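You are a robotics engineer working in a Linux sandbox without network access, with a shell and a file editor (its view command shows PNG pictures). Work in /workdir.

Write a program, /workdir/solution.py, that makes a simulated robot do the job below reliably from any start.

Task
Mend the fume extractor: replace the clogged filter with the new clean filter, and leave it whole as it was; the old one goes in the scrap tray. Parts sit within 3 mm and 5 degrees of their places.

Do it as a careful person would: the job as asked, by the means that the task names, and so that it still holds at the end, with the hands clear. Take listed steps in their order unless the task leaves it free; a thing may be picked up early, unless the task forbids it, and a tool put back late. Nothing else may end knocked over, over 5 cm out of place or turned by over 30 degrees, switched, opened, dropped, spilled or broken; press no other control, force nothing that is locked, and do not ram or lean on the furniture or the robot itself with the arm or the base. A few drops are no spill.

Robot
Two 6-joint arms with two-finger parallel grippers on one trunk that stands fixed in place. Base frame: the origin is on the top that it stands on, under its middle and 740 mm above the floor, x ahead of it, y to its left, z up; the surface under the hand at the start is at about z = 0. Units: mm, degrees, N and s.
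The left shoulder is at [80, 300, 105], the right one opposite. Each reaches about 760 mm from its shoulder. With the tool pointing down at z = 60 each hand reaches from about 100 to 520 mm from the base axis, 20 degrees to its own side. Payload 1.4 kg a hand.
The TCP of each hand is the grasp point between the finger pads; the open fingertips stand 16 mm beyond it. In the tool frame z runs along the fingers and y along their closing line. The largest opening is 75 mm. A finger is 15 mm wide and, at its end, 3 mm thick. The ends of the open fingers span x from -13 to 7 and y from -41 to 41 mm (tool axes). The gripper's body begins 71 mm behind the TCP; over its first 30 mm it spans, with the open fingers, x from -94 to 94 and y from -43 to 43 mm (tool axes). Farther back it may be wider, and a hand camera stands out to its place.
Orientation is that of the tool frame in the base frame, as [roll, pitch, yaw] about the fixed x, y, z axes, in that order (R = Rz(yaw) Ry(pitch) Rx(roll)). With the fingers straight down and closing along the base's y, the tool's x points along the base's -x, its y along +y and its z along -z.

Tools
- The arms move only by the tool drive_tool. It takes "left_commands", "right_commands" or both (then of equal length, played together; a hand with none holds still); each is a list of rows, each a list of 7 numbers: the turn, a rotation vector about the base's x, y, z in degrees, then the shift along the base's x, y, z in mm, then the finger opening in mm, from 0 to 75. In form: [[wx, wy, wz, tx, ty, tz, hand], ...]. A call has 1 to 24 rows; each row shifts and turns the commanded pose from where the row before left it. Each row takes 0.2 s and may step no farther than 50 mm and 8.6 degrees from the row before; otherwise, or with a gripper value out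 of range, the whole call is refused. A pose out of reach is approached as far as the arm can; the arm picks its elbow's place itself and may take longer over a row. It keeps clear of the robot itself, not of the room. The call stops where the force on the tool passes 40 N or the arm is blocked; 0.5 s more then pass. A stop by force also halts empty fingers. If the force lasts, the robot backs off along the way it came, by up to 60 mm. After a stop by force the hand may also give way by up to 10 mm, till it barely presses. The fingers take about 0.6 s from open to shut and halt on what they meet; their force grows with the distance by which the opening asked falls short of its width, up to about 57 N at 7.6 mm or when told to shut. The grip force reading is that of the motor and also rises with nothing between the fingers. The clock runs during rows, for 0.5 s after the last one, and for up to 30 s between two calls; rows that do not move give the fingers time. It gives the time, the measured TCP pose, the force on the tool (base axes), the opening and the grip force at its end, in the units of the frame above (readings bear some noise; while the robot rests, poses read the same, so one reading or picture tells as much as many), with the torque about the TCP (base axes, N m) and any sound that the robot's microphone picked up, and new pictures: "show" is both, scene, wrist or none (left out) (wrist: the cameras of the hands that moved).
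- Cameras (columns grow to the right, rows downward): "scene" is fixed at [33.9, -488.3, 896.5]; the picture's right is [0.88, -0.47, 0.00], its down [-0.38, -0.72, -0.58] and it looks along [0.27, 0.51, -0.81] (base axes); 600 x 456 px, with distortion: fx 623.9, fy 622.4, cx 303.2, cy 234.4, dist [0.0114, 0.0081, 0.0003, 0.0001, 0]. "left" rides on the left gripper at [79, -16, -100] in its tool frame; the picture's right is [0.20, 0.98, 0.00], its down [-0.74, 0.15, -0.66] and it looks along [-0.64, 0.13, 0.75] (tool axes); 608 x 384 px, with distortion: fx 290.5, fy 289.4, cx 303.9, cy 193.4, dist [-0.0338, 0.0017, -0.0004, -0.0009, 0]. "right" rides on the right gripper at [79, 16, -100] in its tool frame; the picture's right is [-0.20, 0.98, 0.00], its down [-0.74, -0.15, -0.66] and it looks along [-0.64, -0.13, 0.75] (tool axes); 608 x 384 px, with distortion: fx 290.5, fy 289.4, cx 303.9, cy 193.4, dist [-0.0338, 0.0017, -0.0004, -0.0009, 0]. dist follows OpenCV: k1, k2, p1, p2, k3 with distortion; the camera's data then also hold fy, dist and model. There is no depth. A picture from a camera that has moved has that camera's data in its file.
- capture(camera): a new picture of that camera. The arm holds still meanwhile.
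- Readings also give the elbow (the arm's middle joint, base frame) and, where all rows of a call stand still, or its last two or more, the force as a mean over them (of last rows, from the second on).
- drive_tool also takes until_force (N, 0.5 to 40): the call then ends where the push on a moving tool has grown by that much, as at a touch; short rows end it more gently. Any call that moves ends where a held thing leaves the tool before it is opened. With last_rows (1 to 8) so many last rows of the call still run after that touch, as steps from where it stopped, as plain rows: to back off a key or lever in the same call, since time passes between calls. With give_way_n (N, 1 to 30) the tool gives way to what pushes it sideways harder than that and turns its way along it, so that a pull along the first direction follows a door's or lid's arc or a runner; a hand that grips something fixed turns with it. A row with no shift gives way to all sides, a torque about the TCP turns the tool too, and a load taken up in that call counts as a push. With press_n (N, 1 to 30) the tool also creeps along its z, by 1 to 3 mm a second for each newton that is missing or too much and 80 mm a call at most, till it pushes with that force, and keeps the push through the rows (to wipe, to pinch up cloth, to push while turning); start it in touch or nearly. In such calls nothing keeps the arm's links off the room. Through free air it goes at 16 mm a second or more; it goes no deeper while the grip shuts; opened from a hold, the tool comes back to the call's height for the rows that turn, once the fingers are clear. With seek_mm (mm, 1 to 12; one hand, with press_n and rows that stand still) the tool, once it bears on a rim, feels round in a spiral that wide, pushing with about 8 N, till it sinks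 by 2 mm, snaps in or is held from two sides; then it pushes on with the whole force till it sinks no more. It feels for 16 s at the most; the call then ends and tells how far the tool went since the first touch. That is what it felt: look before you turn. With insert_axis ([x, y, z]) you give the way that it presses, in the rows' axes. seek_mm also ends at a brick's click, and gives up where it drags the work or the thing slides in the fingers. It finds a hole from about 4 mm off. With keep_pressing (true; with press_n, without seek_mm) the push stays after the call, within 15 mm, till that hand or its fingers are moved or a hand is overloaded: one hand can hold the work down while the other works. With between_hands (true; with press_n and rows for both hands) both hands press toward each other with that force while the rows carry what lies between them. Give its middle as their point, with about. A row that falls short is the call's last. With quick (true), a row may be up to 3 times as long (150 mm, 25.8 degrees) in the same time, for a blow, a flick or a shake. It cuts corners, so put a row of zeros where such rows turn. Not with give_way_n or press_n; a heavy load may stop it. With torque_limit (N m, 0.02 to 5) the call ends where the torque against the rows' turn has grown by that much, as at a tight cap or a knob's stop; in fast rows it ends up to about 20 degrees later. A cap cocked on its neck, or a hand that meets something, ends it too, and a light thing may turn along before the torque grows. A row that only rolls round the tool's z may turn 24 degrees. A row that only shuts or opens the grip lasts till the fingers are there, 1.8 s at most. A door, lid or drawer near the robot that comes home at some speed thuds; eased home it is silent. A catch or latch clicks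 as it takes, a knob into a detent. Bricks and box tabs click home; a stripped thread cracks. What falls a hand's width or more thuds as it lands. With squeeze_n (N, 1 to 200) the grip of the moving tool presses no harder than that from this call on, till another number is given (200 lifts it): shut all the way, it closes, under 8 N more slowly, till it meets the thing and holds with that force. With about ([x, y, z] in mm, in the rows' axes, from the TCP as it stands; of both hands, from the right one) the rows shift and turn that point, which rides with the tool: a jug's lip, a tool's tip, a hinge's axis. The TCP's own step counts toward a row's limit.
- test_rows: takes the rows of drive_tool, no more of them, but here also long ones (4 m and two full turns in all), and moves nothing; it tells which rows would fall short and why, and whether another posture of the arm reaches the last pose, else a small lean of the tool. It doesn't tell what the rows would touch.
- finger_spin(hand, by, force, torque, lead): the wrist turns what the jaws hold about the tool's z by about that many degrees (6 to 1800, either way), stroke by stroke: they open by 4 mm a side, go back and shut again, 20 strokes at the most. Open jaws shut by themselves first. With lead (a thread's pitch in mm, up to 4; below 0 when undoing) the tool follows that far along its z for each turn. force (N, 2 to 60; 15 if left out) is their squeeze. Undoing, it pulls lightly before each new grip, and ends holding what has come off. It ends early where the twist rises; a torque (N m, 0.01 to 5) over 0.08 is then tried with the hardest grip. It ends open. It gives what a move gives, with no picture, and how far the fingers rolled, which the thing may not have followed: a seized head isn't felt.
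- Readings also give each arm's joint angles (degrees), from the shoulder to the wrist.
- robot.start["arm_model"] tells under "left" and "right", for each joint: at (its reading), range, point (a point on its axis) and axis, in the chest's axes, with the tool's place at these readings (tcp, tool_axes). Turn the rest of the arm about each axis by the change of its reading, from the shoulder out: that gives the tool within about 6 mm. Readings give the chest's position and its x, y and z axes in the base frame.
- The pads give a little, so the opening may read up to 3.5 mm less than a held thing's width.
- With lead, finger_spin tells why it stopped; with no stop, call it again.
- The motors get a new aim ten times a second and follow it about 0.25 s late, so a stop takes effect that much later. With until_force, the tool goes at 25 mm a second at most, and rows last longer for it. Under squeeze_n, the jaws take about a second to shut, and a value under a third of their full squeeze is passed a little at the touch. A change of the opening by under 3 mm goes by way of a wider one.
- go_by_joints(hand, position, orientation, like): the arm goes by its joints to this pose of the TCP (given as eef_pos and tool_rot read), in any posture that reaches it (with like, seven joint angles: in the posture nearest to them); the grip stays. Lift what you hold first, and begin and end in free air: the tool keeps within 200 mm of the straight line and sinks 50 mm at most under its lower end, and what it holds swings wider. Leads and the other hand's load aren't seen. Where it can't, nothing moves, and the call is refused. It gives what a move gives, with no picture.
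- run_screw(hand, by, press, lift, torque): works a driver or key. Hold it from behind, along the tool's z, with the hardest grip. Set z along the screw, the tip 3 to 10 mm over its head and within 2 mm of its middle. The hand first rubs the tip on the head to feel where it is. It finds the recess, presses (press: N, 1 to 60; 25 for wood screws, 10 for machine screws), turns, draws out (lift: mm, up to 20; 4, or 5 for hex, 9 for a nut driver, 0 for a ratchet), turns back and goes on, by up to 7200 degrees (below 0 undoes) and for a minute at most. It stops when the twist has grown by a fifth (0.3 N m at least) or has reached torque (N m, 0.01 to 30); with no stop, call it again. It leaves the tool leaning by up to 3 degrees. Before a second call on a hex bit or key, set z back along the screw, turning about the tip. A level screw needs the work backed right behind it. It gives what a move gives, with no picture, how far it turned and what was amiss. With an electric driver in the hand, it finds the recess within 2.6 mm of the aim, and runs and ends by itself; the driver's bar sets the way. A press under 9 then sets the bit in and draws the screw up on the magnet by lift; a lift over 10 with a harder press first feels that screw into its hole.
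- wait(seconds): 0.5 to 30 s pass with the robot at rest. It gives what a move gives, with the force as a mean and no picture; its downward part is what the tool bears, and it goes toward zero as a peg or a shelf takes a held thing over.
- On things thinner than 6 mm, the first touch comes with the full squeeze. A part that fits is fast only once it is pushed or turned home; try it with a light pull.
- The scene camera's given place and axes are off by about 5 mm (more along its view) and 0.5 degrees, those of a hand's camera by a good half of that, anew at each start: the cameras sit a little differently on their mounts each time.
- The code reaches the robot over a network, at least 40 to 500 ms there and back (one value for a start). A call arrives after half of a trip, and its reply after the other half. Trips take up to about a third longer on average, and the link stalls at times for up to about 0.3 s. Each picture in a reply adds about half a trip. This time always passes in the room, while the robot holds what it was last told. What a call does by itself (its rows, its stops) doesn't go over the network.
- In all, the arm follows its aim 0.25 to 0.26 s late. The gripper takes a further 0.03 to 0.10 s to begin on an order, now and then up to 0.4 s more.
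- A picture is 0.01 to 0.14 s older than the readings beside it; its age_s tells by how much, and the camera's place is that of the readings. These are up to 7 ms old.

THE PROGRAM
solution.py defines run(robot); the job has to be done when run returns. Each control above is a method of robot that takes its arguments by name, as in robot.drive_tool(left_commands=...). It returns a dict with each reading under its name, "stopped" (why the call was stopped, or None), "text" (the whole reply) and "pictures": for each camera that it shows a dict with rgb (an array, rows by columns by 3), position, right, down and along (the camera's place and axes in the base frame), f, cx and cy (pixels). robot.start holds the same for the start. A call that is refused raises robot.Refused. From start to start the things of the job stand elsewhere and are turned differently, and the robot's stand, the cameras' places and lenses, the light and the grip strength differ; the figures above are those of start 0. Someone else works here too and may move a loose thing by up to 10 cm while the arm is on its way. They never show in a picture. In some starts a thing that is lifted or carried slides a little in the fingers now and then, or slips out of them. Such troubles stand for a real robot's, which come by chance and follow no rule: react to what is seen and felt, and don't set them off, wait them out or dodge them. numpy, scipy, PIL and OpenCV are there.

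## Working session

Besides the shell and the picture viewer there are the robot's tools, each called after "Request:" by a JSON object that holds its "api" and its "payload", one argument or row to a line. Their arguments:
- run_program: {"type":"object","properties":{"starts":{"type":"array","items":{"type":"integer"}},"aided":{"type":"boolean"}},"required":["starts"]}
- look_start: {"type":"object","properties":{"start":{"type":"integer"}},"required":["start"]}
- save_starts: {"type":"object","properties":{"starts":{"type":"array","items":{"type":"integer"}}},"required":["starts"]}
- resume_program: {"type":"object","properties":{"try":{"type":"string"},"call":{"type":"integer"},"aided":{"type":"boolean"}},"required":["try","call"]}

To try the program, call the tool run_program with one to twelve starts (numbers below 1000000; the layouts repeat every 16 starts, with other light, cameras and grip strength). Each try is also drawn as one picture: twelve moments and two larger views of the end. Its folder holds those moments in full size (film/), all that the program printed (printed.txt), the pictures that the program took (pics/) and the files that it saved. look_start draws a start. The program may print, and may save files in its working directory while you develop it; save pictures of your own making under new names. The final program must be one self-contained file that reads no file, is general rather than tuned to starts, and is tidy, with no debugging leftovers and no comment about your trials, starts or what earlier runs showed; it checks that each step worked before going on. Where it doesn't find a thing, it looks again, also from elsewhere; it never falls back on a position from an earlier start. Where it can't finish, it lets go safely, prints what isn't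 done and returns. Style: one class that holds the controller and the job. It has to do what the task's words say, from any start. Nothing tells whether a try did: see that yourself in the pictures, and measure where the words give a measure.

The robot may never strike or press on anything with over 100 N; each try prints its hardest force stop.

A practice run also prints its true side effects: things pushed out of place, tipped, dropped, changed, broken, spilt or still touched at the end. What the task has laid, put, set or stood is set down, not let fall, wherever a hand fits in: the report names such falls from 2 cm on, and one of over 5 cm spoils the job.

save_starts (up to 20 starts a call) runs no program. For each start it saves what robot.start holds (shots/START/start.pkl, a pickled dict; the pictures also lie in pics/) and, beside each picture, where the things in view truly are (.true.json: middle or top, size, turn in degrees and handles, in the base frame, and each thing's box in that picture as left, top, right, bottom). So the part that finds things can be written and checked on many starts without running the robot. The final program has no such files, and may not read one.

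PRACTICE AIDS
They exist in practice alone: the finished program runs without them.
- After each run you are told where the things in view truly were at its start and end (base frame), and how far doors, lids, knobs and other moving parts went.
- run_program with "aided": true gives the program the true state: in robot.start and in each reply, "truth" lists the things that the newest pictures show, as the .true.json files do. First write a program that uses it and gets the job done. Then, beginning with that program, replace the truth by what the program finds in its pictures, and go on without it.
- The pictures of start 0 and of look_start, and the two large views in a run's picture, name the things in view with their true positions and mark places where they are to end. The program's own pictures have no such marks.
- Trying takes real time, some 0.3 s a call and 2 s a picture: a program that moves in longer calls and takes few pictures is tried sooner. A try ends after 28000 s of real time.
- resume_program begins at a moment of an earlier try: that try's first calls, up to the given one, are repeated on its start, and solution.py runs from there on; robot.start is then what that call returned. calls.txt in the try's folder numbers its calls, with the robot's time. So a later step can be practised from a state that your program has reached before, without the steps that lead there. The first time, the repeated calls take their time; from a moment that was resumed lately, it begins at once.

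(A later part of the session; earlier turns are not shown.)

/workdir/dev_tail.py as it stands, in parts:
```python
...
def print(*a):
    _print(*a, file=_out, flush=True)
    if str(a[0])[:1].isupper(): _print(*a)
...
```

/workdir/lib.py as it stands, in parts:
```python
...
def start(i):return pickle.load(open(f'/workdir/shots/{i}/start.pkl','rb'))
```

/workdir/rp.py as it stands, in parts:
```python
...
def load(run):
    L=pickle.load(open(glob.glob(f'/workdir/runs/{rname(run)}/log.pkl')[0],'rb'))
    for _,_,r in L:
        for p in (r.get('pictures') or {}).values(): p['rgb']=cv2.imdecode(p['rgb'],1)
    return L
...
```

```bash
cd /workdir; sed -n 331,800p src/40_job.py
```

```text
        """
        def ease(ways, frames):
            return np.array([self.ease(hold, frames) for hold in ways])

        def both(a, b):
            return np.minimum(a, b) + 0.05 * np.maximum(a, b)

        def best(values, frames, final):
            hold, frame = np.unravel_index(values.argmax(), values.shape)
            return SimpleNamespace(value=values.max(), hold=holds[hold], goal=frames[frame], final=final)

        source = self.place[part.name]
        take = AMPLE if holds[0].arm.load else ease(holds, source[None])
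        goals, merit = self.goals(part, target or HOUSING)
        plans = [best(both(take, ease(holds, goals)) + merit, goals, True)] if target else []
        if not plans or plans[0].value < AMPLE - DETOUR:
            self.scene_view()
            spots, space = self.free_spots(part)
            if len(spots):
                later = self.holds(part)
                onward = both(ease(later, spots), (ease(later, goals) + merit).max(1, keepdims=True)).max(0)
                way = sum(norm(spots[:, :2, 3] - end[:2, 3], axis=1) for end in (source, goals[0]))
                values = both(both(take, ease(holds, spots)), onward) + space - 0.004 * way - DETOUR
                plans.append(best(values, spots, not target))
        plan = max(plans, key=lambda option: option.value, default=None)
        if not plan or plan.value < UNFIT / 2:
            self.rest()
            raise RuntimeError(f"there is no way to take the {part.name} on")
        return plan

    # ---- handling

    def arrive(self, arm, thing, end):
        """Travel to a thing and take a first close look at it."""
        expected = self.place[thing.name]
        self.travel(arm, end)
        view, whole = self.hand_view(arm), self.whole(thing)
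        self.confirm(whole, best_of([self.follow(view, whole, FIRST_SIGHT), self.spot(view, whole, FIRST_SIGHT)]))
        if whole is HOUSING:
            self.calibrate(arm, HOUSING, 0)
        elif thing is not TRAY:
            self.calibrate(arm, thing, 2)
        change = change_between(thing, expected, self.place[thing.name])
        if whole is HOUSING and self.housing_in_scene is not None:
            self.tie_scene()
        if norm(change[:3]) > 35 or norm(change[3:]) > 14:
            raise RuntimeError(f"the {thing.name} has moved")

    def tie_scene(self):
        """Make the fixed camera agree with the hand's on where the extractor stands."""
        shift = change_between(HOUSING, self.housing_in_scene, self.place[HOUSING.name])[:3] * (1, 1, 0)
        self.housing_in_scene = None
        if norm(shift) < 35:
            self.scene_shift += shift
            for thing in (TRAY, CLEAN):
                if thing.name in self.place and self.whole(thing) is thing:
                    self.place[thing.name] = pose(shift) @ self.place[thing.name]

    def approach(self, part, target):
        """Bring a hand over the part; returns the hold that serves best after the close look."""
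        holds = self.holds(part)
        hold = self.route(part, target, holds).hold
        for _ in range(3):
            first = hold
            self.rest(but=hold.arm)
            hold.arm.opening = OPENING
            self.arrive(hold.arm, part, raised(self.place[part.name], 60) @ hold.grip @ pose((22, 0, 0)))
            at_hand = [other for other in holds if other.arm is first.arm and other.turn == first.turn]
            for other in at_hand:
                other.cost -= 2
            hold = self.route(part, target, holds).hold
            if any(hold is other for other in at_hand):
                return hold
        raise RuntimeError(f"no hold on the {part.name} serves")

    def pick(self, part, hold):
        arm = hold.arm
        for gap in (28, 10, 0, 0, 0, 0):
            aim = self.place[part.name] @ raised(hold.grip, gap)
            self.drive(arm, leaned(arm, aim[None]), stride=12)
            self.sight(arm, part)
            now = inv(self.place[part.name]) @ self.tool(arm)
            miss = apply(now, FINGERTIP) - apply(hold.grip, FINGERTIP)
            if (np.abs(miss) < (3.5, 2, 1.8)).all() and norm(rotvec(now @ inv(hold.grip))) < 2.5:
                break
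        if norm(miss) > 7:
            raise RuntimeError(f"the fingers do not get round the {part.name}'s tab")
        self.set_fingers(arm, 0)
        if abs(self.reply[arm.hand + "_opening"] - part.tab + 1) > 3:
            self.set_fingers(arm, OPENING)
            raise RuntimeError(f"the fingers did not shut on the {part.name}'s tab")
        frame = self.place[part.name]
        arm.load, arm.held = part, inv(self.tool(arm)) @ frame
        self.seated = [other for other in self.seated if other is not part]
        self.rise(arm, 20 + max(HOUSING.top - frame[2, 3], 0) * self.sunk(part, frame))
        self.hand_view(arm)

    def press_down(self, arm, aim, force=6):
        """Lower the held part toward a tool frame till it bears on something."""
        self.drive(arm, [raised(aim, -4 * force)], stride=4, until_force=force)

    def let_go(self, arm):
        part, arm.load = arm.load, None
        self.place[part.name] = self.tool(arm) @ arm.held
        self.set_fingers(arm, OPENING)
        self.rise(arm, 45)

    def set_down(self, arm, goal):
        """Lay the held part on the level surface at this frame."""
        self.drive(arm, leaned(arm, (raised(goal, 14) @ inv(arm.held))[None]), stride=14)
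        for _ in range(3):
            self.press_down(arm, goal @ inv(arm.held))
            gap = (self.tool(arm) @ arm.held)[2, 3] - goal[2, 3]
            if gap < 5:
                break
        if gap > 14:
            self.bad_spots.append(goal[:3, 3])
            self.rise(arm, 25)
            raise RuntimeError(f"something lies under the {arm.load.name}")
        self.let_go(arm)

    def lay_aside(self, arm, goal):
        part = arm.load
        self.travel(arm, raised(goal, 50) @ inv(arm.held))
        self.hand_view(arm)
        self.set_down(arm, goal)
        self.sight(arm, part)

    def scrap(self, arm, goal):
        part, slot = arm.load, inv(self.level(TRAY)) @ goal
        self.arrive(arm, TRAY, raised(goal, 60) @ inv(arm.held))
        self.set_down(arm, self.level(TRAY) @ slot)
        self.sight(arm, part)
        outline = apply(inv(self.level(TRAY)) @ self.place[part.name], corners(part.half))
        if (np.abs(outline) > (*TRAY.half, 18)).any():
            raise RuntimeError(f"the {part.name} does not lie in the tray")

    def seat(self, arm, goal):
        """Line the held part up over the housing by the camera, and lower it into its seat."""
        part, slot = arm.load, inv(self.level(HOUSING)) @ goal
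        rim = HOUSING.top - part.seat

        def aim(height):
            return self.place[HOUSING.name] @ raised(slot, height) @ inv(arm.held)

        def misfit(rim_may_be_hidden=False):
            """Where the corners of the held part's foot lie, counted from their places in the seat."""
            found = self.follow(self.hand_view(arm), HOUSING)
            if found or not rim_may_be_hidden:
                self.confirm(HOUSING, found)
            foot = corners(50)
            return apply(inv(self.place[HOUSING.name] @ slot) @ self.tool(arm) @ arm.held, foot) - foot

        beside = aim(rim + 22) @ pose((0, -48 * arm.side, 0))  # from here the part does not hide the housing
        self.arrive(arm, HOUSING, beside)
        self.drive(arm, leaned(arm, aim(rim + 19)[None]), stride=16)
        for _ in range(5):
            for gap in (10, 6, 4, 3, 3, 3):
                self.drive(arm, [aim(rim + gap)], stride=6)
                miss = misfit(gap > 3)
                if gap < 6 and np.abs(miss[:, :2]).max() < 1.5:
                    break
            for force in (6, 12, 18):
                self.press_down(arm, aim(0), force)
                height = misfit()[:, 2].max()
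                if height < 2.5 and force > 6 or height > rim - 1:
                    break
            if height < max(2.5, rim - 25):
                self.let_go(arm)
                return self.check_seat(arm, part, slot)
            self.rise(arm, rim + 16 - height)
        raise RuntimeError(f"the {part.name} does not go in")

    def check_seat(self, arm, part, slot):
        view = self.hand_view(arm)
        self.confirm(part, self.follow(view, part))
        frame = self.place[part.name]
        self.confirm(HOUSING, self.follow(view if self.sunk(part, frame) else without(view, part, frame), HOUSING))
        miss = inv(self.place[HOUSING.name] @ slot) @ frame
        if norm(miss[:3, 3]) > 2.5 or norm(rotvec(miss)) > 2.5:
            raise RuntimeError(f"the {part.name} does not sit right")
        self.seated.append(part)

    def carry(self, part, target):
        """Take the part one leg of its way; tells whether it has arrived."""
        self.find(*filter(None, (HOUSING, part, target)))
        arm = next((arm for arm in self.arms if arm.load), None)
        if not arm:
            hold = self.approach(part, target)
            self.pick(part, hold)
            arm = hold.arm
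        self.rest(but=arm)
        plan = self.route(part, target, [self.present_hold(arm)])
        deliver = self.lay_aside if not (target and plan.final) else self.scrap if target is TRAY else self.seat
        deliver(arm, plan.goal)
        return plan.final

    def bring(self, part, target):
        """Bring a part into the housing, into the tray or, with no target, onto the table."""
        for _ in range(10):
            try:
                if self.carry(part, target):
                    return True
            except (RuntimeError, self.robot.Refused) as trouble:
                print(f"Trying again: {trouble}.")
                for arm in self.arms:
                    if not arm.load:
                        arm.opening = OPENING
        return False

    def withdraw(self):
        """Set down whatever is still held, and take the hands clear."""
        for arm in self.arms:
            try:
                if arm.load:
                    self.lay_aside(arm, self.route(arm.load, None, [self.present_hold(arm)]).goal)
            except (RuntimeError, self.robot.Refused):
                if arm.load:
                    self.press_down(arm, raised(self.tool(arm), -(self.tool(arm) @ arm.held)[2, 3]))
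                    self.let_go(arm)
        self.rest()

    def work(self):
        steps = [("take the grille off", GRILLE, None), ("put the clogged filter in the scrap tray", CLOGGED, TRAY),
                 ("fit the clean filter", CLEAN, HOUSING), ("put the grille back", GRILLE, HOUSING)]
        try:
            self.scene_view()
            self.rest()
            self.find(HOUSING, TRAY, CLEAN)
        except (RuntimeError, self.robot.Refused) as trouble:
            print(f"Before starting: {trouble}.")
        else:
            while steps and self.bring(*steps[0][1:]):
                steps.pop(0)
        try:
            self.withdraw()
        except (RuntimeError, self.robot.Refused) as trouble:
            steps.append((f"take the hands clear ({trouble})",))
        print("Not done: " + "; ".join(step[0] for step in steps) if steps else "The filter is changed.")


def run(robot):
    FilterChange(robot).work()
```

```bash
cd /workdir; cat rp.py sf.py dev_tail.py res.py; ls runs; ls runs/*011* | head -30
```

```text
"""Replay a logged run offline through the current source; collects every fit for inspection."""
from lib import *
import sys
def rname(run):
    return '%03d_start%d'%run if isinstance(run,tuple) else '%03d_*'%run
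def load(run):
    L=pickle.load(open(glob.glob(f'/workdir/runs/{rname(run)}/log.pkl')[0],'rb'))
    for _,_,r in L:
        for p in (r.get('pictures') or {}).values(): p['rgb']=cv2.imdecode(p['rgb'],1)
    return L
def pics(run,calls,name='a',cols=3,scale=.9):
    L=load(run);ims=[]
    for c in calls:
        for p in (L[c][2].get('pictures') or {}).values():
            im=np.ascontiguousarray(p['rgb'][...,::-1]);cv2.putText(im,str(c),(5,20),0,.7,(0,255,255),2);ims.append(im)
    sheet(ims,name,cols,scale)
class Done(BaseException):pass
class Replay:
    class Refused(Exception):pass
    def __init__(s,L,upto): s.L=L;s.start=L[0][2];s.k=0;s.upto=upto
    def __getattr__(s,n):
        def f(**k):
            s.k+=1
            if s.k>s.upto or s.k>=len(s.L): raise Done
            if s.L[s.k][0]!=n or (n=='capture' and s.L[s.k][1]!=k): print('diverged at',s.k,n,s.L[s.k][0]);raise Done
            return s.L[s.k][2]
        return f
def replay(run,upto=10**6):
    """runs the run's own solution.py; returns {call: [(view,thing,guess,spread,covers)]} of all fits"""
    d=glob.glob(f'/workdir/runs/{rname(run)}/')[0];src=open(d+'solution.py').read().split('# ======== DEV')[0]
    G={};exec(src,G);R=Replay(load(run),upto);F={};old=G['fit']
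    def fit_(view,thing,guess,spread,covers=()):
        r=old(view,thing,guess,spread,covers);r and vars(r).update(thing=thing,at=r.frame,covers=covers);F.setdefault(R.k,[]).append(SimpleNamespace(view=view,thing=thing,guess=guess,spread=spread,covers=covers,found=r));return r
    G['fit']=fit_;G['print']=lambda *a:None
    c=G['FilterChange'](R)
    try:c.work()
    except Done:pass
    return F,c
if __name__=='__main__':
    pics(eval(sys.argv[1]),eval('list(%s)'%sys.argv[2]),cols=int(sys.argv[3]) if len(sys.argv)>3 else 3,scale=float(sys.argv[4]) if len(sys.argv)>4 else .85)
"""show fits: python sf.py "(8,4)" "[37,48]" [thingprefix]"""
from rp import *
run=eval(sys.argv[1]);calls=list(eval(sys.argv[2]));F,c=replay(run,max(calls));ims=[];L=load(run)
for k in calls:
    fs=[f for f in F.get(k,[]) if len(sys.argv)<4 or f.thing.name.startswith(sys.argv[3])]
    if not fs:
        ims+=[cv2.resize(np.ascontiguousarray(p['rgb'][...,::-1]),None,fx=1.2,fy=1.2) for p in (L[k][2].get('pictures') or {}).values()];continue
    for vid in dict.fromkeys(id(f.view.rgb) for f in fs):
        g=[f for f in fs if id(f.view.rgb)==vid];best={}
        for f in g:
            if f.found and (f.thing.name not in best or f.found.score>best[f.thing.name].score):best[f.thing.name]=f.found
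        im=draw(g[-1].view,best.values(),1.2)
        cv2.putText(im,'%d '%k+' '.join('%s %.2f/%.0f'%(n[:5],f.support,f.score) for n,f in best.items()),(5,20),0,.6,(0,255,255),2);ims.append(im)
sheet(ims,'a',2,1)


# ======== DEV LOGGING (not part of the final program)
import pickle, time, traceback
np.set_printoptions(suppress=True, precision=1, linewidth=200)
_out = open('dev.txt', 'w'); _print = print
def print(*a):
    _print(*a, file=_out, flush=True)
    if str(a[0])[:1].isupper(): _print(*a)
tilt_of = lambda f: np.degrees(np.arccos(np.clip(f[2, 2], -1, 1)))
_TRUE = {'extractor': 'fume extractor', 'grille': 'intake grille'}
class _Proxy:
    def __init__(s, robot):
        s.r = robot; s.start = robot.start; s.Refused = robot.Refused; s.log = [('start', {}, s.pack(robot.start))]
    def pack(s, r):
        r = dict(r)
        if r.get('pictures'):
            r['pictures'] = {k: {**p, 'rgb': cv2.imencode('.png', np.asarray(p['rgb']))[1]} for k, p in r['pictures'].items()}
        return r
    def __getattr__(s, n):
        def f(**k):
            r = getattr(s.r, n)(**k); s.log.append((n, k, s.pack(r)))
            if n != 'capture':
                x = [l for l in r['text'].split('\n') if 'reach' in l or 'sound' in l or 'heard' in l or 'microphone' in l]
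                if r['stopped'] or x:
                    h = 'left' if 'left_commands' in k else 'right'
                    print('   #%d' % (len(s.log) - 1), str(r['stopped']).replace('the force on the tool changed by as much as was asked', 'touch')[:70].split(';')[0], x or '', r[h + '_wrist_force'])
            return r
        return f
def _truth(c, name):
    for t in c.robot.log[-1][2].get('truth') or []:
        if t['name'] == _TRUE.get(name, name):
            return flat([*t['centre'][:2], t['centre'][2] - t['size'][2] / 2], t['yaw'])
def _six(f):
    return ' '.join('%5.1f' % v for v in np.r_[f[:3, 3], rotvec(f)])
def _wrap(name, before=None, after=None):
    old = getattr(FilterChange, name)
    def f(c, *a, **k):
        if before: before(c, *a, **k)
        r = old(c, *a, **k)
        if after: after(c, r, *a, **k)
        return r
    setattr(FilterChange, name, f)
_n = lambda c: '#%d t%.0f' % (len(c.robot.log) - 1, c.reply['time_s'])
_last = {}
def _a_sight(c, r, thing, f):
    arm = _last['arm']; P = c.place[thing.name]; s = '  %s %s s%.2f sc%d' % (_n(c), thing.name[:7], f.support if f else 0, f.score if f else 0)
    s += ' at %s tilt %.1f yaw %.1f' % (P[:3, 3], tilt_of(P), yaw_of(P))
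    T = _truth(c, thing.name)
    if arm.load:
        R = inv(P) @ c.tool(arm) @ arm.held; R = turned_like(R, np.eye(4), 90); s += ' | part ' + _six(R)
    elif hasattr(thing, 'tab'): s += ' | tip %s' % (apply(inv(P) @ c.tool(arm), FINGERTIP) - UP * thing.deck)
    print(s)
def _a_cal(c, r, arm, thing, height):
    P = c.place[thing.name]; T = _truth(c, thing.name)
    print('  cal', arm.hand, arm.offset, 'z %.1f tilt %.1f' % (P[2, 3], tilt_of(P)), '' if T is None else P[:3, 3] - T[:3, 3])
def _a_route(c, r, part, target, holds):
    g = r.hold.grip
    print(_n(c), 'route', part.name, r.hold.arm.hand, 'pitch %.0f' % np.degrees(np.arcsin(g[2, 0])), 'value %.1f' % r.value, 'goal', r.goal[:3, 3], '%.0f' % yaw_of(r.goal), r.final)
def _a_view(c, r, arm):
    _last['arm'] = arm
    if arm.load:
        if _last.get('part') is arm.load:
            d = inv(_last['held']) @ arm.held
            if norm(d[:3, 3]) > 1.2 or norm(rotvec(d)) > 1.2: print('   held changed', _six(d))
        _last['held'] = arm.held
    _last['part'] = arm.load
def _a_find(c, r, *things):
    if _last.get('miss'): print(_n(c), 'found', *['%s %s %d/%d' % (k, c.place[k][:3, 3], yaw_of(c.place[k]), tilt_of(c.place[k])) for k in _last['miss']])
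def _b_find(c, *things): _last['miss'] = [t.name for t in things if t.name in c.lost]
_wrap('confirm', None, _a_sight); _wrap('calibrate', None, _a_cal); _wrap('route', None, _a_route)
_wrap('hand_view', None, _a_view); _wrap('find', _b_find, _a_find)
_wrap('let_go', lambda c, arm: print(_n(c), 'let go', _six(c.tool(arm) @ arm.held)))
_wrap('set_fingers', None, lambda c, r, arm, o: o or print(_n(c), 'shut', c.reply[arm.hand + '_opening'], c.reply[arm.hand + '_grasp_force']))
_wrap('tie_scene', None, lambda c, r: print('  scene shift', c.scene_shift))
_run = run
def run(robot):
    p = _Proxy(robot)
    try:
        _run(p)
    except Exception:
        print(traceback.format_exc())
    finally:
        pickle.dump(p.log, open('log.pkl', 'wb'))
"""compact summary of a run number from the dev logs"""
import glob,sys,re
for d in sorted(glob.glob('/workdir/runs/%03d_*'%int(sys.argv[1])),key=lambda d:int(d.split('start')[1])):
    L=open(d+'/dev.txt').read().split('\n')
    print('==',d.split('/')[-1])
    for l in L:
        if l[:1].isupper() or 'thud' in l or 'Error' in l or (len(sys.argv)>2 and ' route ' in l): print('  ',l[:150])
002_start0
003_start2
004_start2
005_start2
006_start2
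007_start0
007_start1
007_start3
007_start5
008_start0
008_start1
008_start4
008_start6
008_start7
008_start8
009_start1
009_start10
009_start12
009_start14
009_start8
009_start9
010_start19
010_start21
010_start23
010_start27
010_start29
010_start31
010_start32
010_start34
011_start100
011_start101
011_start102
011_start103
011_start104
011_start105
011_start106
011_start107
011_start108
011_start109
011_start110
011_start111
runs/011_start100:
calls.txt
dev.txt
film
film.png
log.pkl
pics
printed.txt
solution.py

runs/011_start101:
calls.txt
dev.txt
film
film.png
log.pkl
pics
printed.txt
solution.py

runs/011_start102:
calls.txt
dev.txt
film
film.png
log.pkl
pics
printed.txt
solution.py
```

```bash
cd /workdir; cat plan.py
```

```text
"""offline planning study: true layouts (optionally perturbed), synthetic bare maps"""
from lib import *
import sys
from multiprocessing import Pool
class R:
    class Refused(Exception):pass
    def __init__(s,i): s.start=start(i)
    def capture(s,camera): return dict(pictures={camera:s.start['pictures'][camera]})
def inside(F,half): return (np.abs(apply(inv(F),TABLE)[...,:2])<half).all(-1)
def study(arg):
    i,seed=arg;rng=np.random.default_rng(seed*100+i)
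    c=FilterChange(R(i));T=things(i);c.rest=lambda but=None:None
    H=truth(T,'fume extractor');P={}
    c.note(HOUSING,H@flat((0,0,0),YAW.get(i,0)));c.note(TRAY,TR[i]);c.note(CLEAN,CL[i]);
    v=c.scene_view();c.scene_view=lambda:None
    b=[t for t in T if t['name']=='blue parts board'][0];B=flat([*b['centre'][:2],0],b['yaw']);half=np.array(b['size'][:2])/2
    # what the scene camera can ever see
    px=project(v,TABLE);vis=(np.abs(px/v.centre-1)<.98).all(-1)&(TABLE[...,0]<480)&(np.abs(TABLE[...,1])<430)
    if seed:
        for a in c.arms:a.offset=rng.normal(size=6)*JOINT_DOUBT*.8
        th=(HOUSING,TRAY,CLEAN)[seed%3]
        for _ in range(200):
            a=rng.uniform(0,6.28);F=pose(rng.uniform(40,100)*np.array([np.cos(a),np.sin(a),0]))@c.place[th.name]@flat((0,0,0),rng.uniform(-15,15))
            m=inside(F,th.half);o=np.zeros_like(m)
            for t in (HOUSING,TRAY,CLEAN):
                if t is not th:o|=inside(c.place[t.name],np.add(t.half,10))
            if th is not CLEAN:o|=inside(B,half)
            if not (m&(o|(TABLE[...,0]>490)|(TABLE[...,0]<100))).any(): c.note(th,F);break
    vis&=~hidden(TABLE.reshape(-1,3),v.frame[:3,3],HOUSING,c.place[HOUSING.name]).reshape(vis.shape)
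    base=(norm(TABLE[...,:2],axis=-1)<60)|((TABLE[...,0]<100)&(np.abs(np.abs(TABLE[...,1])-300)<105))
    c.bare={WOOD:vis&~inside(B,half+3)&~base,BLUE:vis&inside(B,half-4)}
    c.unseen[:]=False;out=[]
    for part,target in((GRILLE,None),(CLOGGED,TRAY),(CLEAN,HOUSING),(GRILLE,HOUSING)):
        for leg in range(4):
            try:p=c.route(part,target,c.holds(part))
            except RuntimeError:return '%d/%d FAIL '%arg+' '.join(out)+' '+part.name+' H%s'%c.place[HOUSING.name][:2,3]
            c.seated=[o for o in c.seated if o is not part];c.place[part.name]=p.goal
            g=p.hold.grip
            out.append('%s%s%d[%.0f]'%(part.name[:3],p.hold.arm.hand[0].upper(),round(np.degrees(np.arcsin(g[2,0]))),p.value)+('' if target and p.final else '(%d,%d)'%tuple(p.goal[:2,3])))
            if p.final:break
        else:return '%d/%d LOOP '%arg+' '.join(out)
        if target is HOUSING:c.seated.append(part)
    return '%d/%d '%arg+' '.join(out)
YAW={};TR={};CL={}
for i in range(16):
    T=things(i);t=[t for t in T if t['name']=='scrap tray'][0]
    TR[i]=truth(T,'scrap tray')@flat((0,0,0),90 if t['size'][0]>t['size'][1] else 0);CL[i]=truth(T,'clean filter')
    YAW[i]=wrap(yaw_of(truth(T,'intake grille'))-yaw_of(truth(T,'fume extractor')))
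if __name__=='__main__':
    seeds=eval(sys.argv[1])
    for r in Pool(2).map(study,[(i,s) for s in seeds for i in range(16)]):
        if len(sys.argv)<3 or 'FAIL' in r or 'LOOP' in r:print(r)
```

```bash
cd /workdir; tail -50 runs/011_start107/dev.txt | cut -c1-220; cat runs/011_start107/printed.txt | tail -20; python rp.py "(11,107)" "[90,91,92,93,94,95,96,97,98,99]" 3 .8
```

```text
  #55 t87 clogged s0.74 sc54 at [ 447.2 -281.     2.8] tilt 0.8 yaw 103.9 | tip [ 0.4  0.4 50.4]
#55 t87 route clean filter left pitch -8 value 7.2 goal [184.1 -82.   50. ] 156 True
  #58 t98 clean f s0.91 sc82 at [223.3 208.1   6.2] tilt 1.7 yaw 84.7 | tip [19.7 -2.7 56.3]
  cal left [ 0.   0.2  0.6  0.9 -0.5  0. ] z 3.2 tilt 0.0 
#58 t98 route clean filter left pitch -8 value 10.5 goal [184.1 -82.   50. ] 156 True
  #60 t100 clean f s0.90 sc81 at [214.1 209.7   3.5] tilt 0.1 yaw 84.8 | tip [-0.3 -0.5 30.5]
  #62 t102 clean f s0.89 sc76 at [213.7 209.6   3.3] tilt 0.2 yaw 84.7 | tip [-0.3 -0.4 12. ]
  #64 t103 clean f s0.87 sc70 at [213.6 209.8   3.2] tilt 0.2 yaw 84.8 | tip [-0.1  0.8  2.3]
#65 t105 shut 9.0 58.0
#67 t106 route clean filter left pitch -8 value 9.6 goal [184.1 -82.   50. ] 156 True
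  #69 t112 extract s0.86 sc59 at [175.2 -93.3   2. ] tilt 1.5 yaw 155.2 | part  -9.2  37.4 114.0   2.3   3.3   0.9
  cal left [ 0.   0.4  0.7  1.4 -0.1 -0.8] z 0.3 tilt 0.5 
  #72 t116 extract s0.76 sc34 at [177.3 -86.1  -0.3] tilt 0.4 yaw 154.6 | part   1.0   0.8 102.3   0.4   0.2  -0.3
  #74 t117 extract s0.76 sc33 at [177.3 -86.2  -0.7] tilt 0.4 yaw 154.6 | part  -0.3   0.1 101.4   0.3   0.3  -0.0
  #76 t119 extract s0.80 sc49 at [177.3 -85.9  -0.4] tilt 0.2 yaw 154.6 | part   0.4  -0.6  95.1   0.2  -0.2  -0.1
   #77 stopped in row 13 (left hand): touch  [-0.1, 0.2, 0.2]
  #78 t122 extract s0.70 sc65 at [176.4 -86.3  -0.1] tilt 0.1 yaw 154.5 | part  -0.3  -0.7  50.6   0.1  -0.6   0.1
   #79 stopped in row 6 (left hand): touch  [0.0, -2.5, 0.9]
  #80 t124 extract s0.70 sc65 at [177.  -86.1   0. ] tilt 0.1 yaw 154.6 | part  -0.2  -0.7  49.9   0.0   0.2   0.2
#80 t124 let go 177.5 -85.5  49.9  -0.2   0.3 154.8
  #83 t128 clean f s0.83 sc49 at [177.8 -85.7  49.2] tilt 0.1 yaw 154.6 | tip [-0.6  0.1 47.2]
  #83 t128 extract s0.71 sc68 at [176.7 -86.2  -0.3] tilt 0.2 yaw 154.4
#83 t128 route grille right pitch 0 value 10.4 goal [176.9 -86.   86. ] 154 True
  #86 t136 grille s0.69 sc87 at [ 226.  -269.2   -1.3] tilt 1.5 yaw -0.0 | tip [-21.7  -0.9  64.7]
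  cal right [ 0.  -0.1 -0.4 -0.2  0.4  0. ] z -0.5 tilt 0.6 
#86 t136 route grille right pitch 0 value 12.6 goal [176.9 -86.   86. ] 154 True
Trying again: the grille is not where it was.
#91 t139 found grille [ 158.9 -290.1    2.6] 1/0
#91 t139 route grille right pitch 0 value 10.5 goal [176.9 -86.   86. ] 154 True
   #92 None ["right hand out of reach, approached as far as the arm can: row 12 (row 12: the arm would meet the robot's body; short by 14.0 mm and 4.0 degrees)"] [0.2, -1.2, 1.1]
Trying again: the grille is not where it was.
#100 t157 found grille [ 158.9 -290.1    2.6] 1/0
#100 t157 route grille right pitch 0 value 10.5 goal [176.9 -86.   86. ] 154 True
   #101 None ["right hand out of reach, approached as far as the arm can: row 10 (row 10: the arm would meet the robot's body; short by 13.0 mm and 4.0 degrees)"] [0.3, -0.6, 0.6]
Trying again: the grille is not where it was.
#109 t173 found grille [ 158.9 -290.1    2.6] 1/0
#109 t173 route grille right pitch 0 value 10.5 goal [176.9 -86.   86. ] 154 True
   #110 None ["right hand out of reach, approached as far as the arm can: row 10 (row 10: the arm would meet the robot's body; short by 14.0 mm and 4.0 degrees)"] [0.4, -1.4, 0.9]
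Trying again: the grille is not where it was.
#118 t189 found grille [ 158.9 -290.1    2.6] 1/0
#118 t189 route grille right pitch 0 value 10.5 goal [176.9 -86.   86. ] 154 True
   #119 None ["right hand out of reach, approached as far as the arm can: row 10 (row 10: the arm would meet the robot's body; short by 12.0 mm and 3.0 degrees)"] [-0.2, -0.1, 0.6]
Trying again: the grille is not where it was.
#123 t193 found grille [487.9 238.1  82.5] 58/22
Trying again: there is no way to take the grille on.
Trying again: there is no way to take the grille on.
Trying again: there is no way to take the grille on.
Trying again: there is no way to take the grille on.
Trying again: there is no way to take the grille on.
Not done: put the grille back
Trying again: the grille is not where it was.
Trying again: the grille is not where it was.
Trying again: the grille is not where it was.
Trying again: the grille is not where it was.
Trying again: the grille is not where it was.
Trying again: there is no way to take the grille on.
Trying again: there is no way to take the grille on.
Trying again: there is no way to take the grille on.
Trying again: there is no way to take the grille on.
Trying again: there is no way to take the grille on.
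Not done: put the grille back
```

View /workdir/v/a.png

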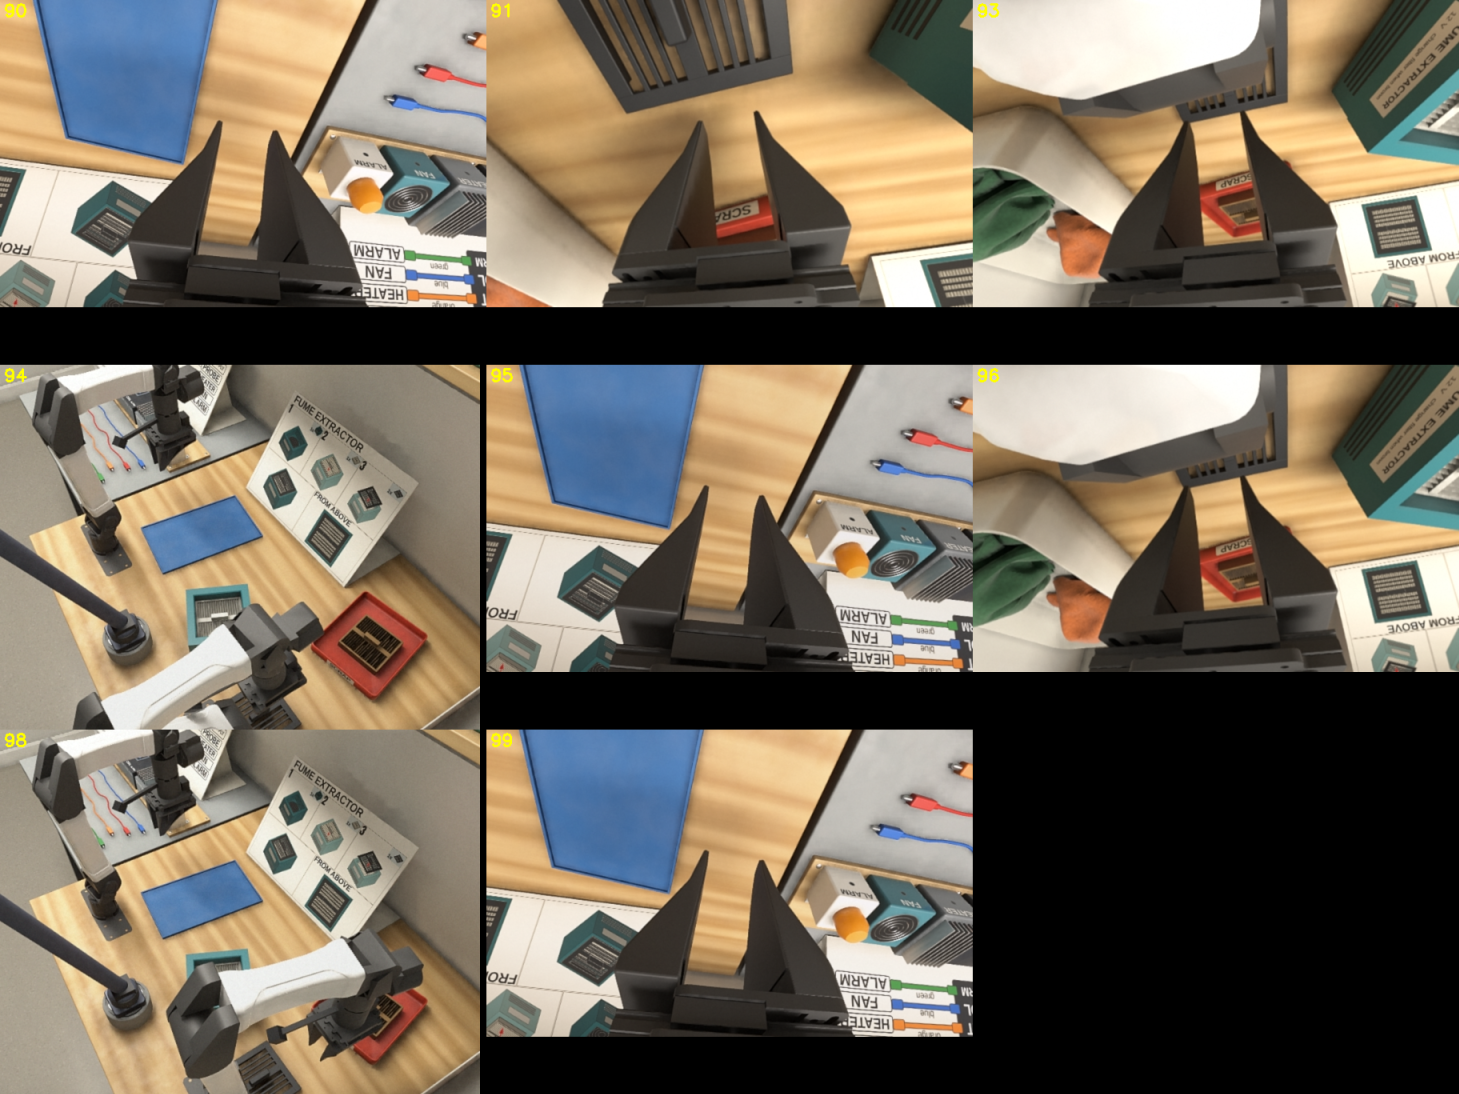

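```bash
cd /workdir; grep -n -i -E "tray|scrap|clogged|Trying|let go" runs/011_start111/dev.txt | cut -c1-200 | head -60; grep -n -i -E "tray|scrap|Trying" runs/011_start102/dev.txt | cut -c1-200; python - <<'E'
import pickle
s=pickle.load(open('shots/0/start.pkl','rb'));print(s['arm_model']['right'])
E
```

```text
1:#12 t15 found extractor [362.8 -38.2  -3.1] 120/1 scrap tray [ 357.  -310.6    1.5] -95/0 clean filter [322.1 207.4   3.6] 70/0
13:#31 t52 let go 199.4 -103.8   0.4   0.4  -0.1 120.1
15:#34 t56 route clogged filter right pitch 0 value 6.7 goal [ 356.8 -310.4    4. ] -95 True
18:#36 t60 route clogged filter right pitch 0 value 7.8 goal [ 356.8 -310.4    4. ] -95 True
19:  #38 t64 clogged s0.78 sc115 at [355.1 -31.4  50.2] tilt 0.5 yaw 127.4 | tip [ 2.5 -3.3 30.9]
20:  #40 t66 clogged s0.75 sc103 at [354.5 -31.2  50.5] tilt 0.5 yaw 127.3 | tip [-0.9 -0.   9. ]
21:  #42 t68 clogged s0.74 sc98 at [354.2 -31.   50.6] tilt 0.5 yaw 127.4 | tip [-1.   0.4  1.3]
23:#45 t72 route clogged filter right pitch -0 value 10.5 goal [ 356.8 -310.4    4. ] -95 True
25:  #48 t80 scrap t s0.75 sc13 at [ 344.8 -310.4   -0.2] tilt 0.5 yaw -89.4 | part  -1.7  11.1  66.3  -1.5   1.3  -5.8
29:Trying again: something lies under the clogged filter.
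30:#53 t89 route clogged filter right pitch 1 value 10.5 goal [ 345.  -310.2    4. ] -89 True
31:  #55 t90 scrap t s0.79 sc17 at [ 344.9 -310.6   -0.3] tilt 0.8 yaw -89.1 | part  -0.3  -0.2  65.5   0.3   1.0   0.0
35:Trying again: something lies under the clogged filter.
36:#60 t99 route clogged filter right pitch 1 value 10.5 goal [ 345.1 -310.2    4. ] -89 True
37:  #62 t101 scrap t s0.81 sc17 at [ 342.2 -309.7   -0.2] tilt 0.9 yaw -89.3 | part   1.0   2.5  64.7   0.2   0.6   0.2
39:#64 t106 let go 343.2 -309.3   7.4   0.5  -0.3 -89.2
40:  #67 t110 clogged s0.72 sc48 at [ 342.9 -308.5    2.1] tilt 0.9 yaw -89.0 | tip [ 0.6  0.1 52.3]
44:Trying again: the clean filter has moved.
64:#95 t157 let go 362.8 -37.4  48.9   0.0  -0.8 -59.2
88:#125 t205 let go 351.2 -31.9  85.8   0.1  -0.3 127.1
1:#6 t6 found extractor [ 300.8 -107.9   -0.8] 79/0 scrap tray [ 269.2 -300.5    0.2] 16/0 clean filter [280.6 237.9   3. ] -3/0
25:  #40 t56 scrap t s0.94 sc16 at [ 283.7 -312.9    2.4] tilt 1.0 yaw 105.5 | part  17.7   2.3  63.8   0.7   0.0   1.0
26:Trying again: the scrap tray has moved.
28:  #42 t61 scrap t s0.96 sc24 at [ 287.6 -313.1   -0.3] tilt 1.7 yaw 104.5 | part   1.9   1.4  62.6   2.1  -1.2   0.4
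{'at': [0.43, 25.57, 0.0, 73.07, 82.88, 89.74, 0.33], 'range': [[-148.0, 173.0], [-88.0, 118.0], [0.0, 0.0], [2.0, 175.0], [-88.0, 88.0], [2.0, 178.0], [-118.0, 118.0]], 'point': [[60.0, -300.0, -40.9], [80.0, -299.8, 0.0], [80.0, -299.8, 0.0], [193.9, -299.0, 238.2], [445.2, -297.1, 260.7], [482.7, -296.8, 185.7], [442.3, -297.0, 151.4]], 'axis': [[0.0, 0.0, 1.0], [-0.0075, 1.0, 0.0], [0.0, 0.0, 0.0], [-0.0075, 1.0, 0.0], [-0.0075, 1.0, 0.0], [-0.9996, -0.0075, 0.0266], [-0.0266, 0.0043, -0.9996]], 'slides': [False, False, False, False, False, False, False], 'tcp': [394.8, -296.5, 21.7], 'tool_axes': [[-0.9996, -0.0018, 0.0266], [-0.0017, 1.0, 0.0043], [-0.0266, 0.0043, -0.9996]]}
```

```bash
cd /workdir; python sf.py "(11,111)" "[1,6,8,9,10,11,12,48,55,62,67]" scrap; python -c "
from rp import *
L=load((11,111));print([(i,l[0],l[1].get('camera')) for i,l in enumerate(L[:14])])"
```

```text
[(0, 'start', None), (1, 'capture', 'scene'), (2, 'drive_tool', None), (3, 'drive_tool', None), (4, 'capture', 'scene'), (5, 'capture', 'left'), (6, 'capture', 'right'), (7, 'capture', 'scene'), (8, 'capture', 'left'), (9, 'capture', 'right'), (10, 'drive_tool', None), (11, 'capture', 'scene'), (12, 'capture', 'left'), (13, 'capture', 'scene')]
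```

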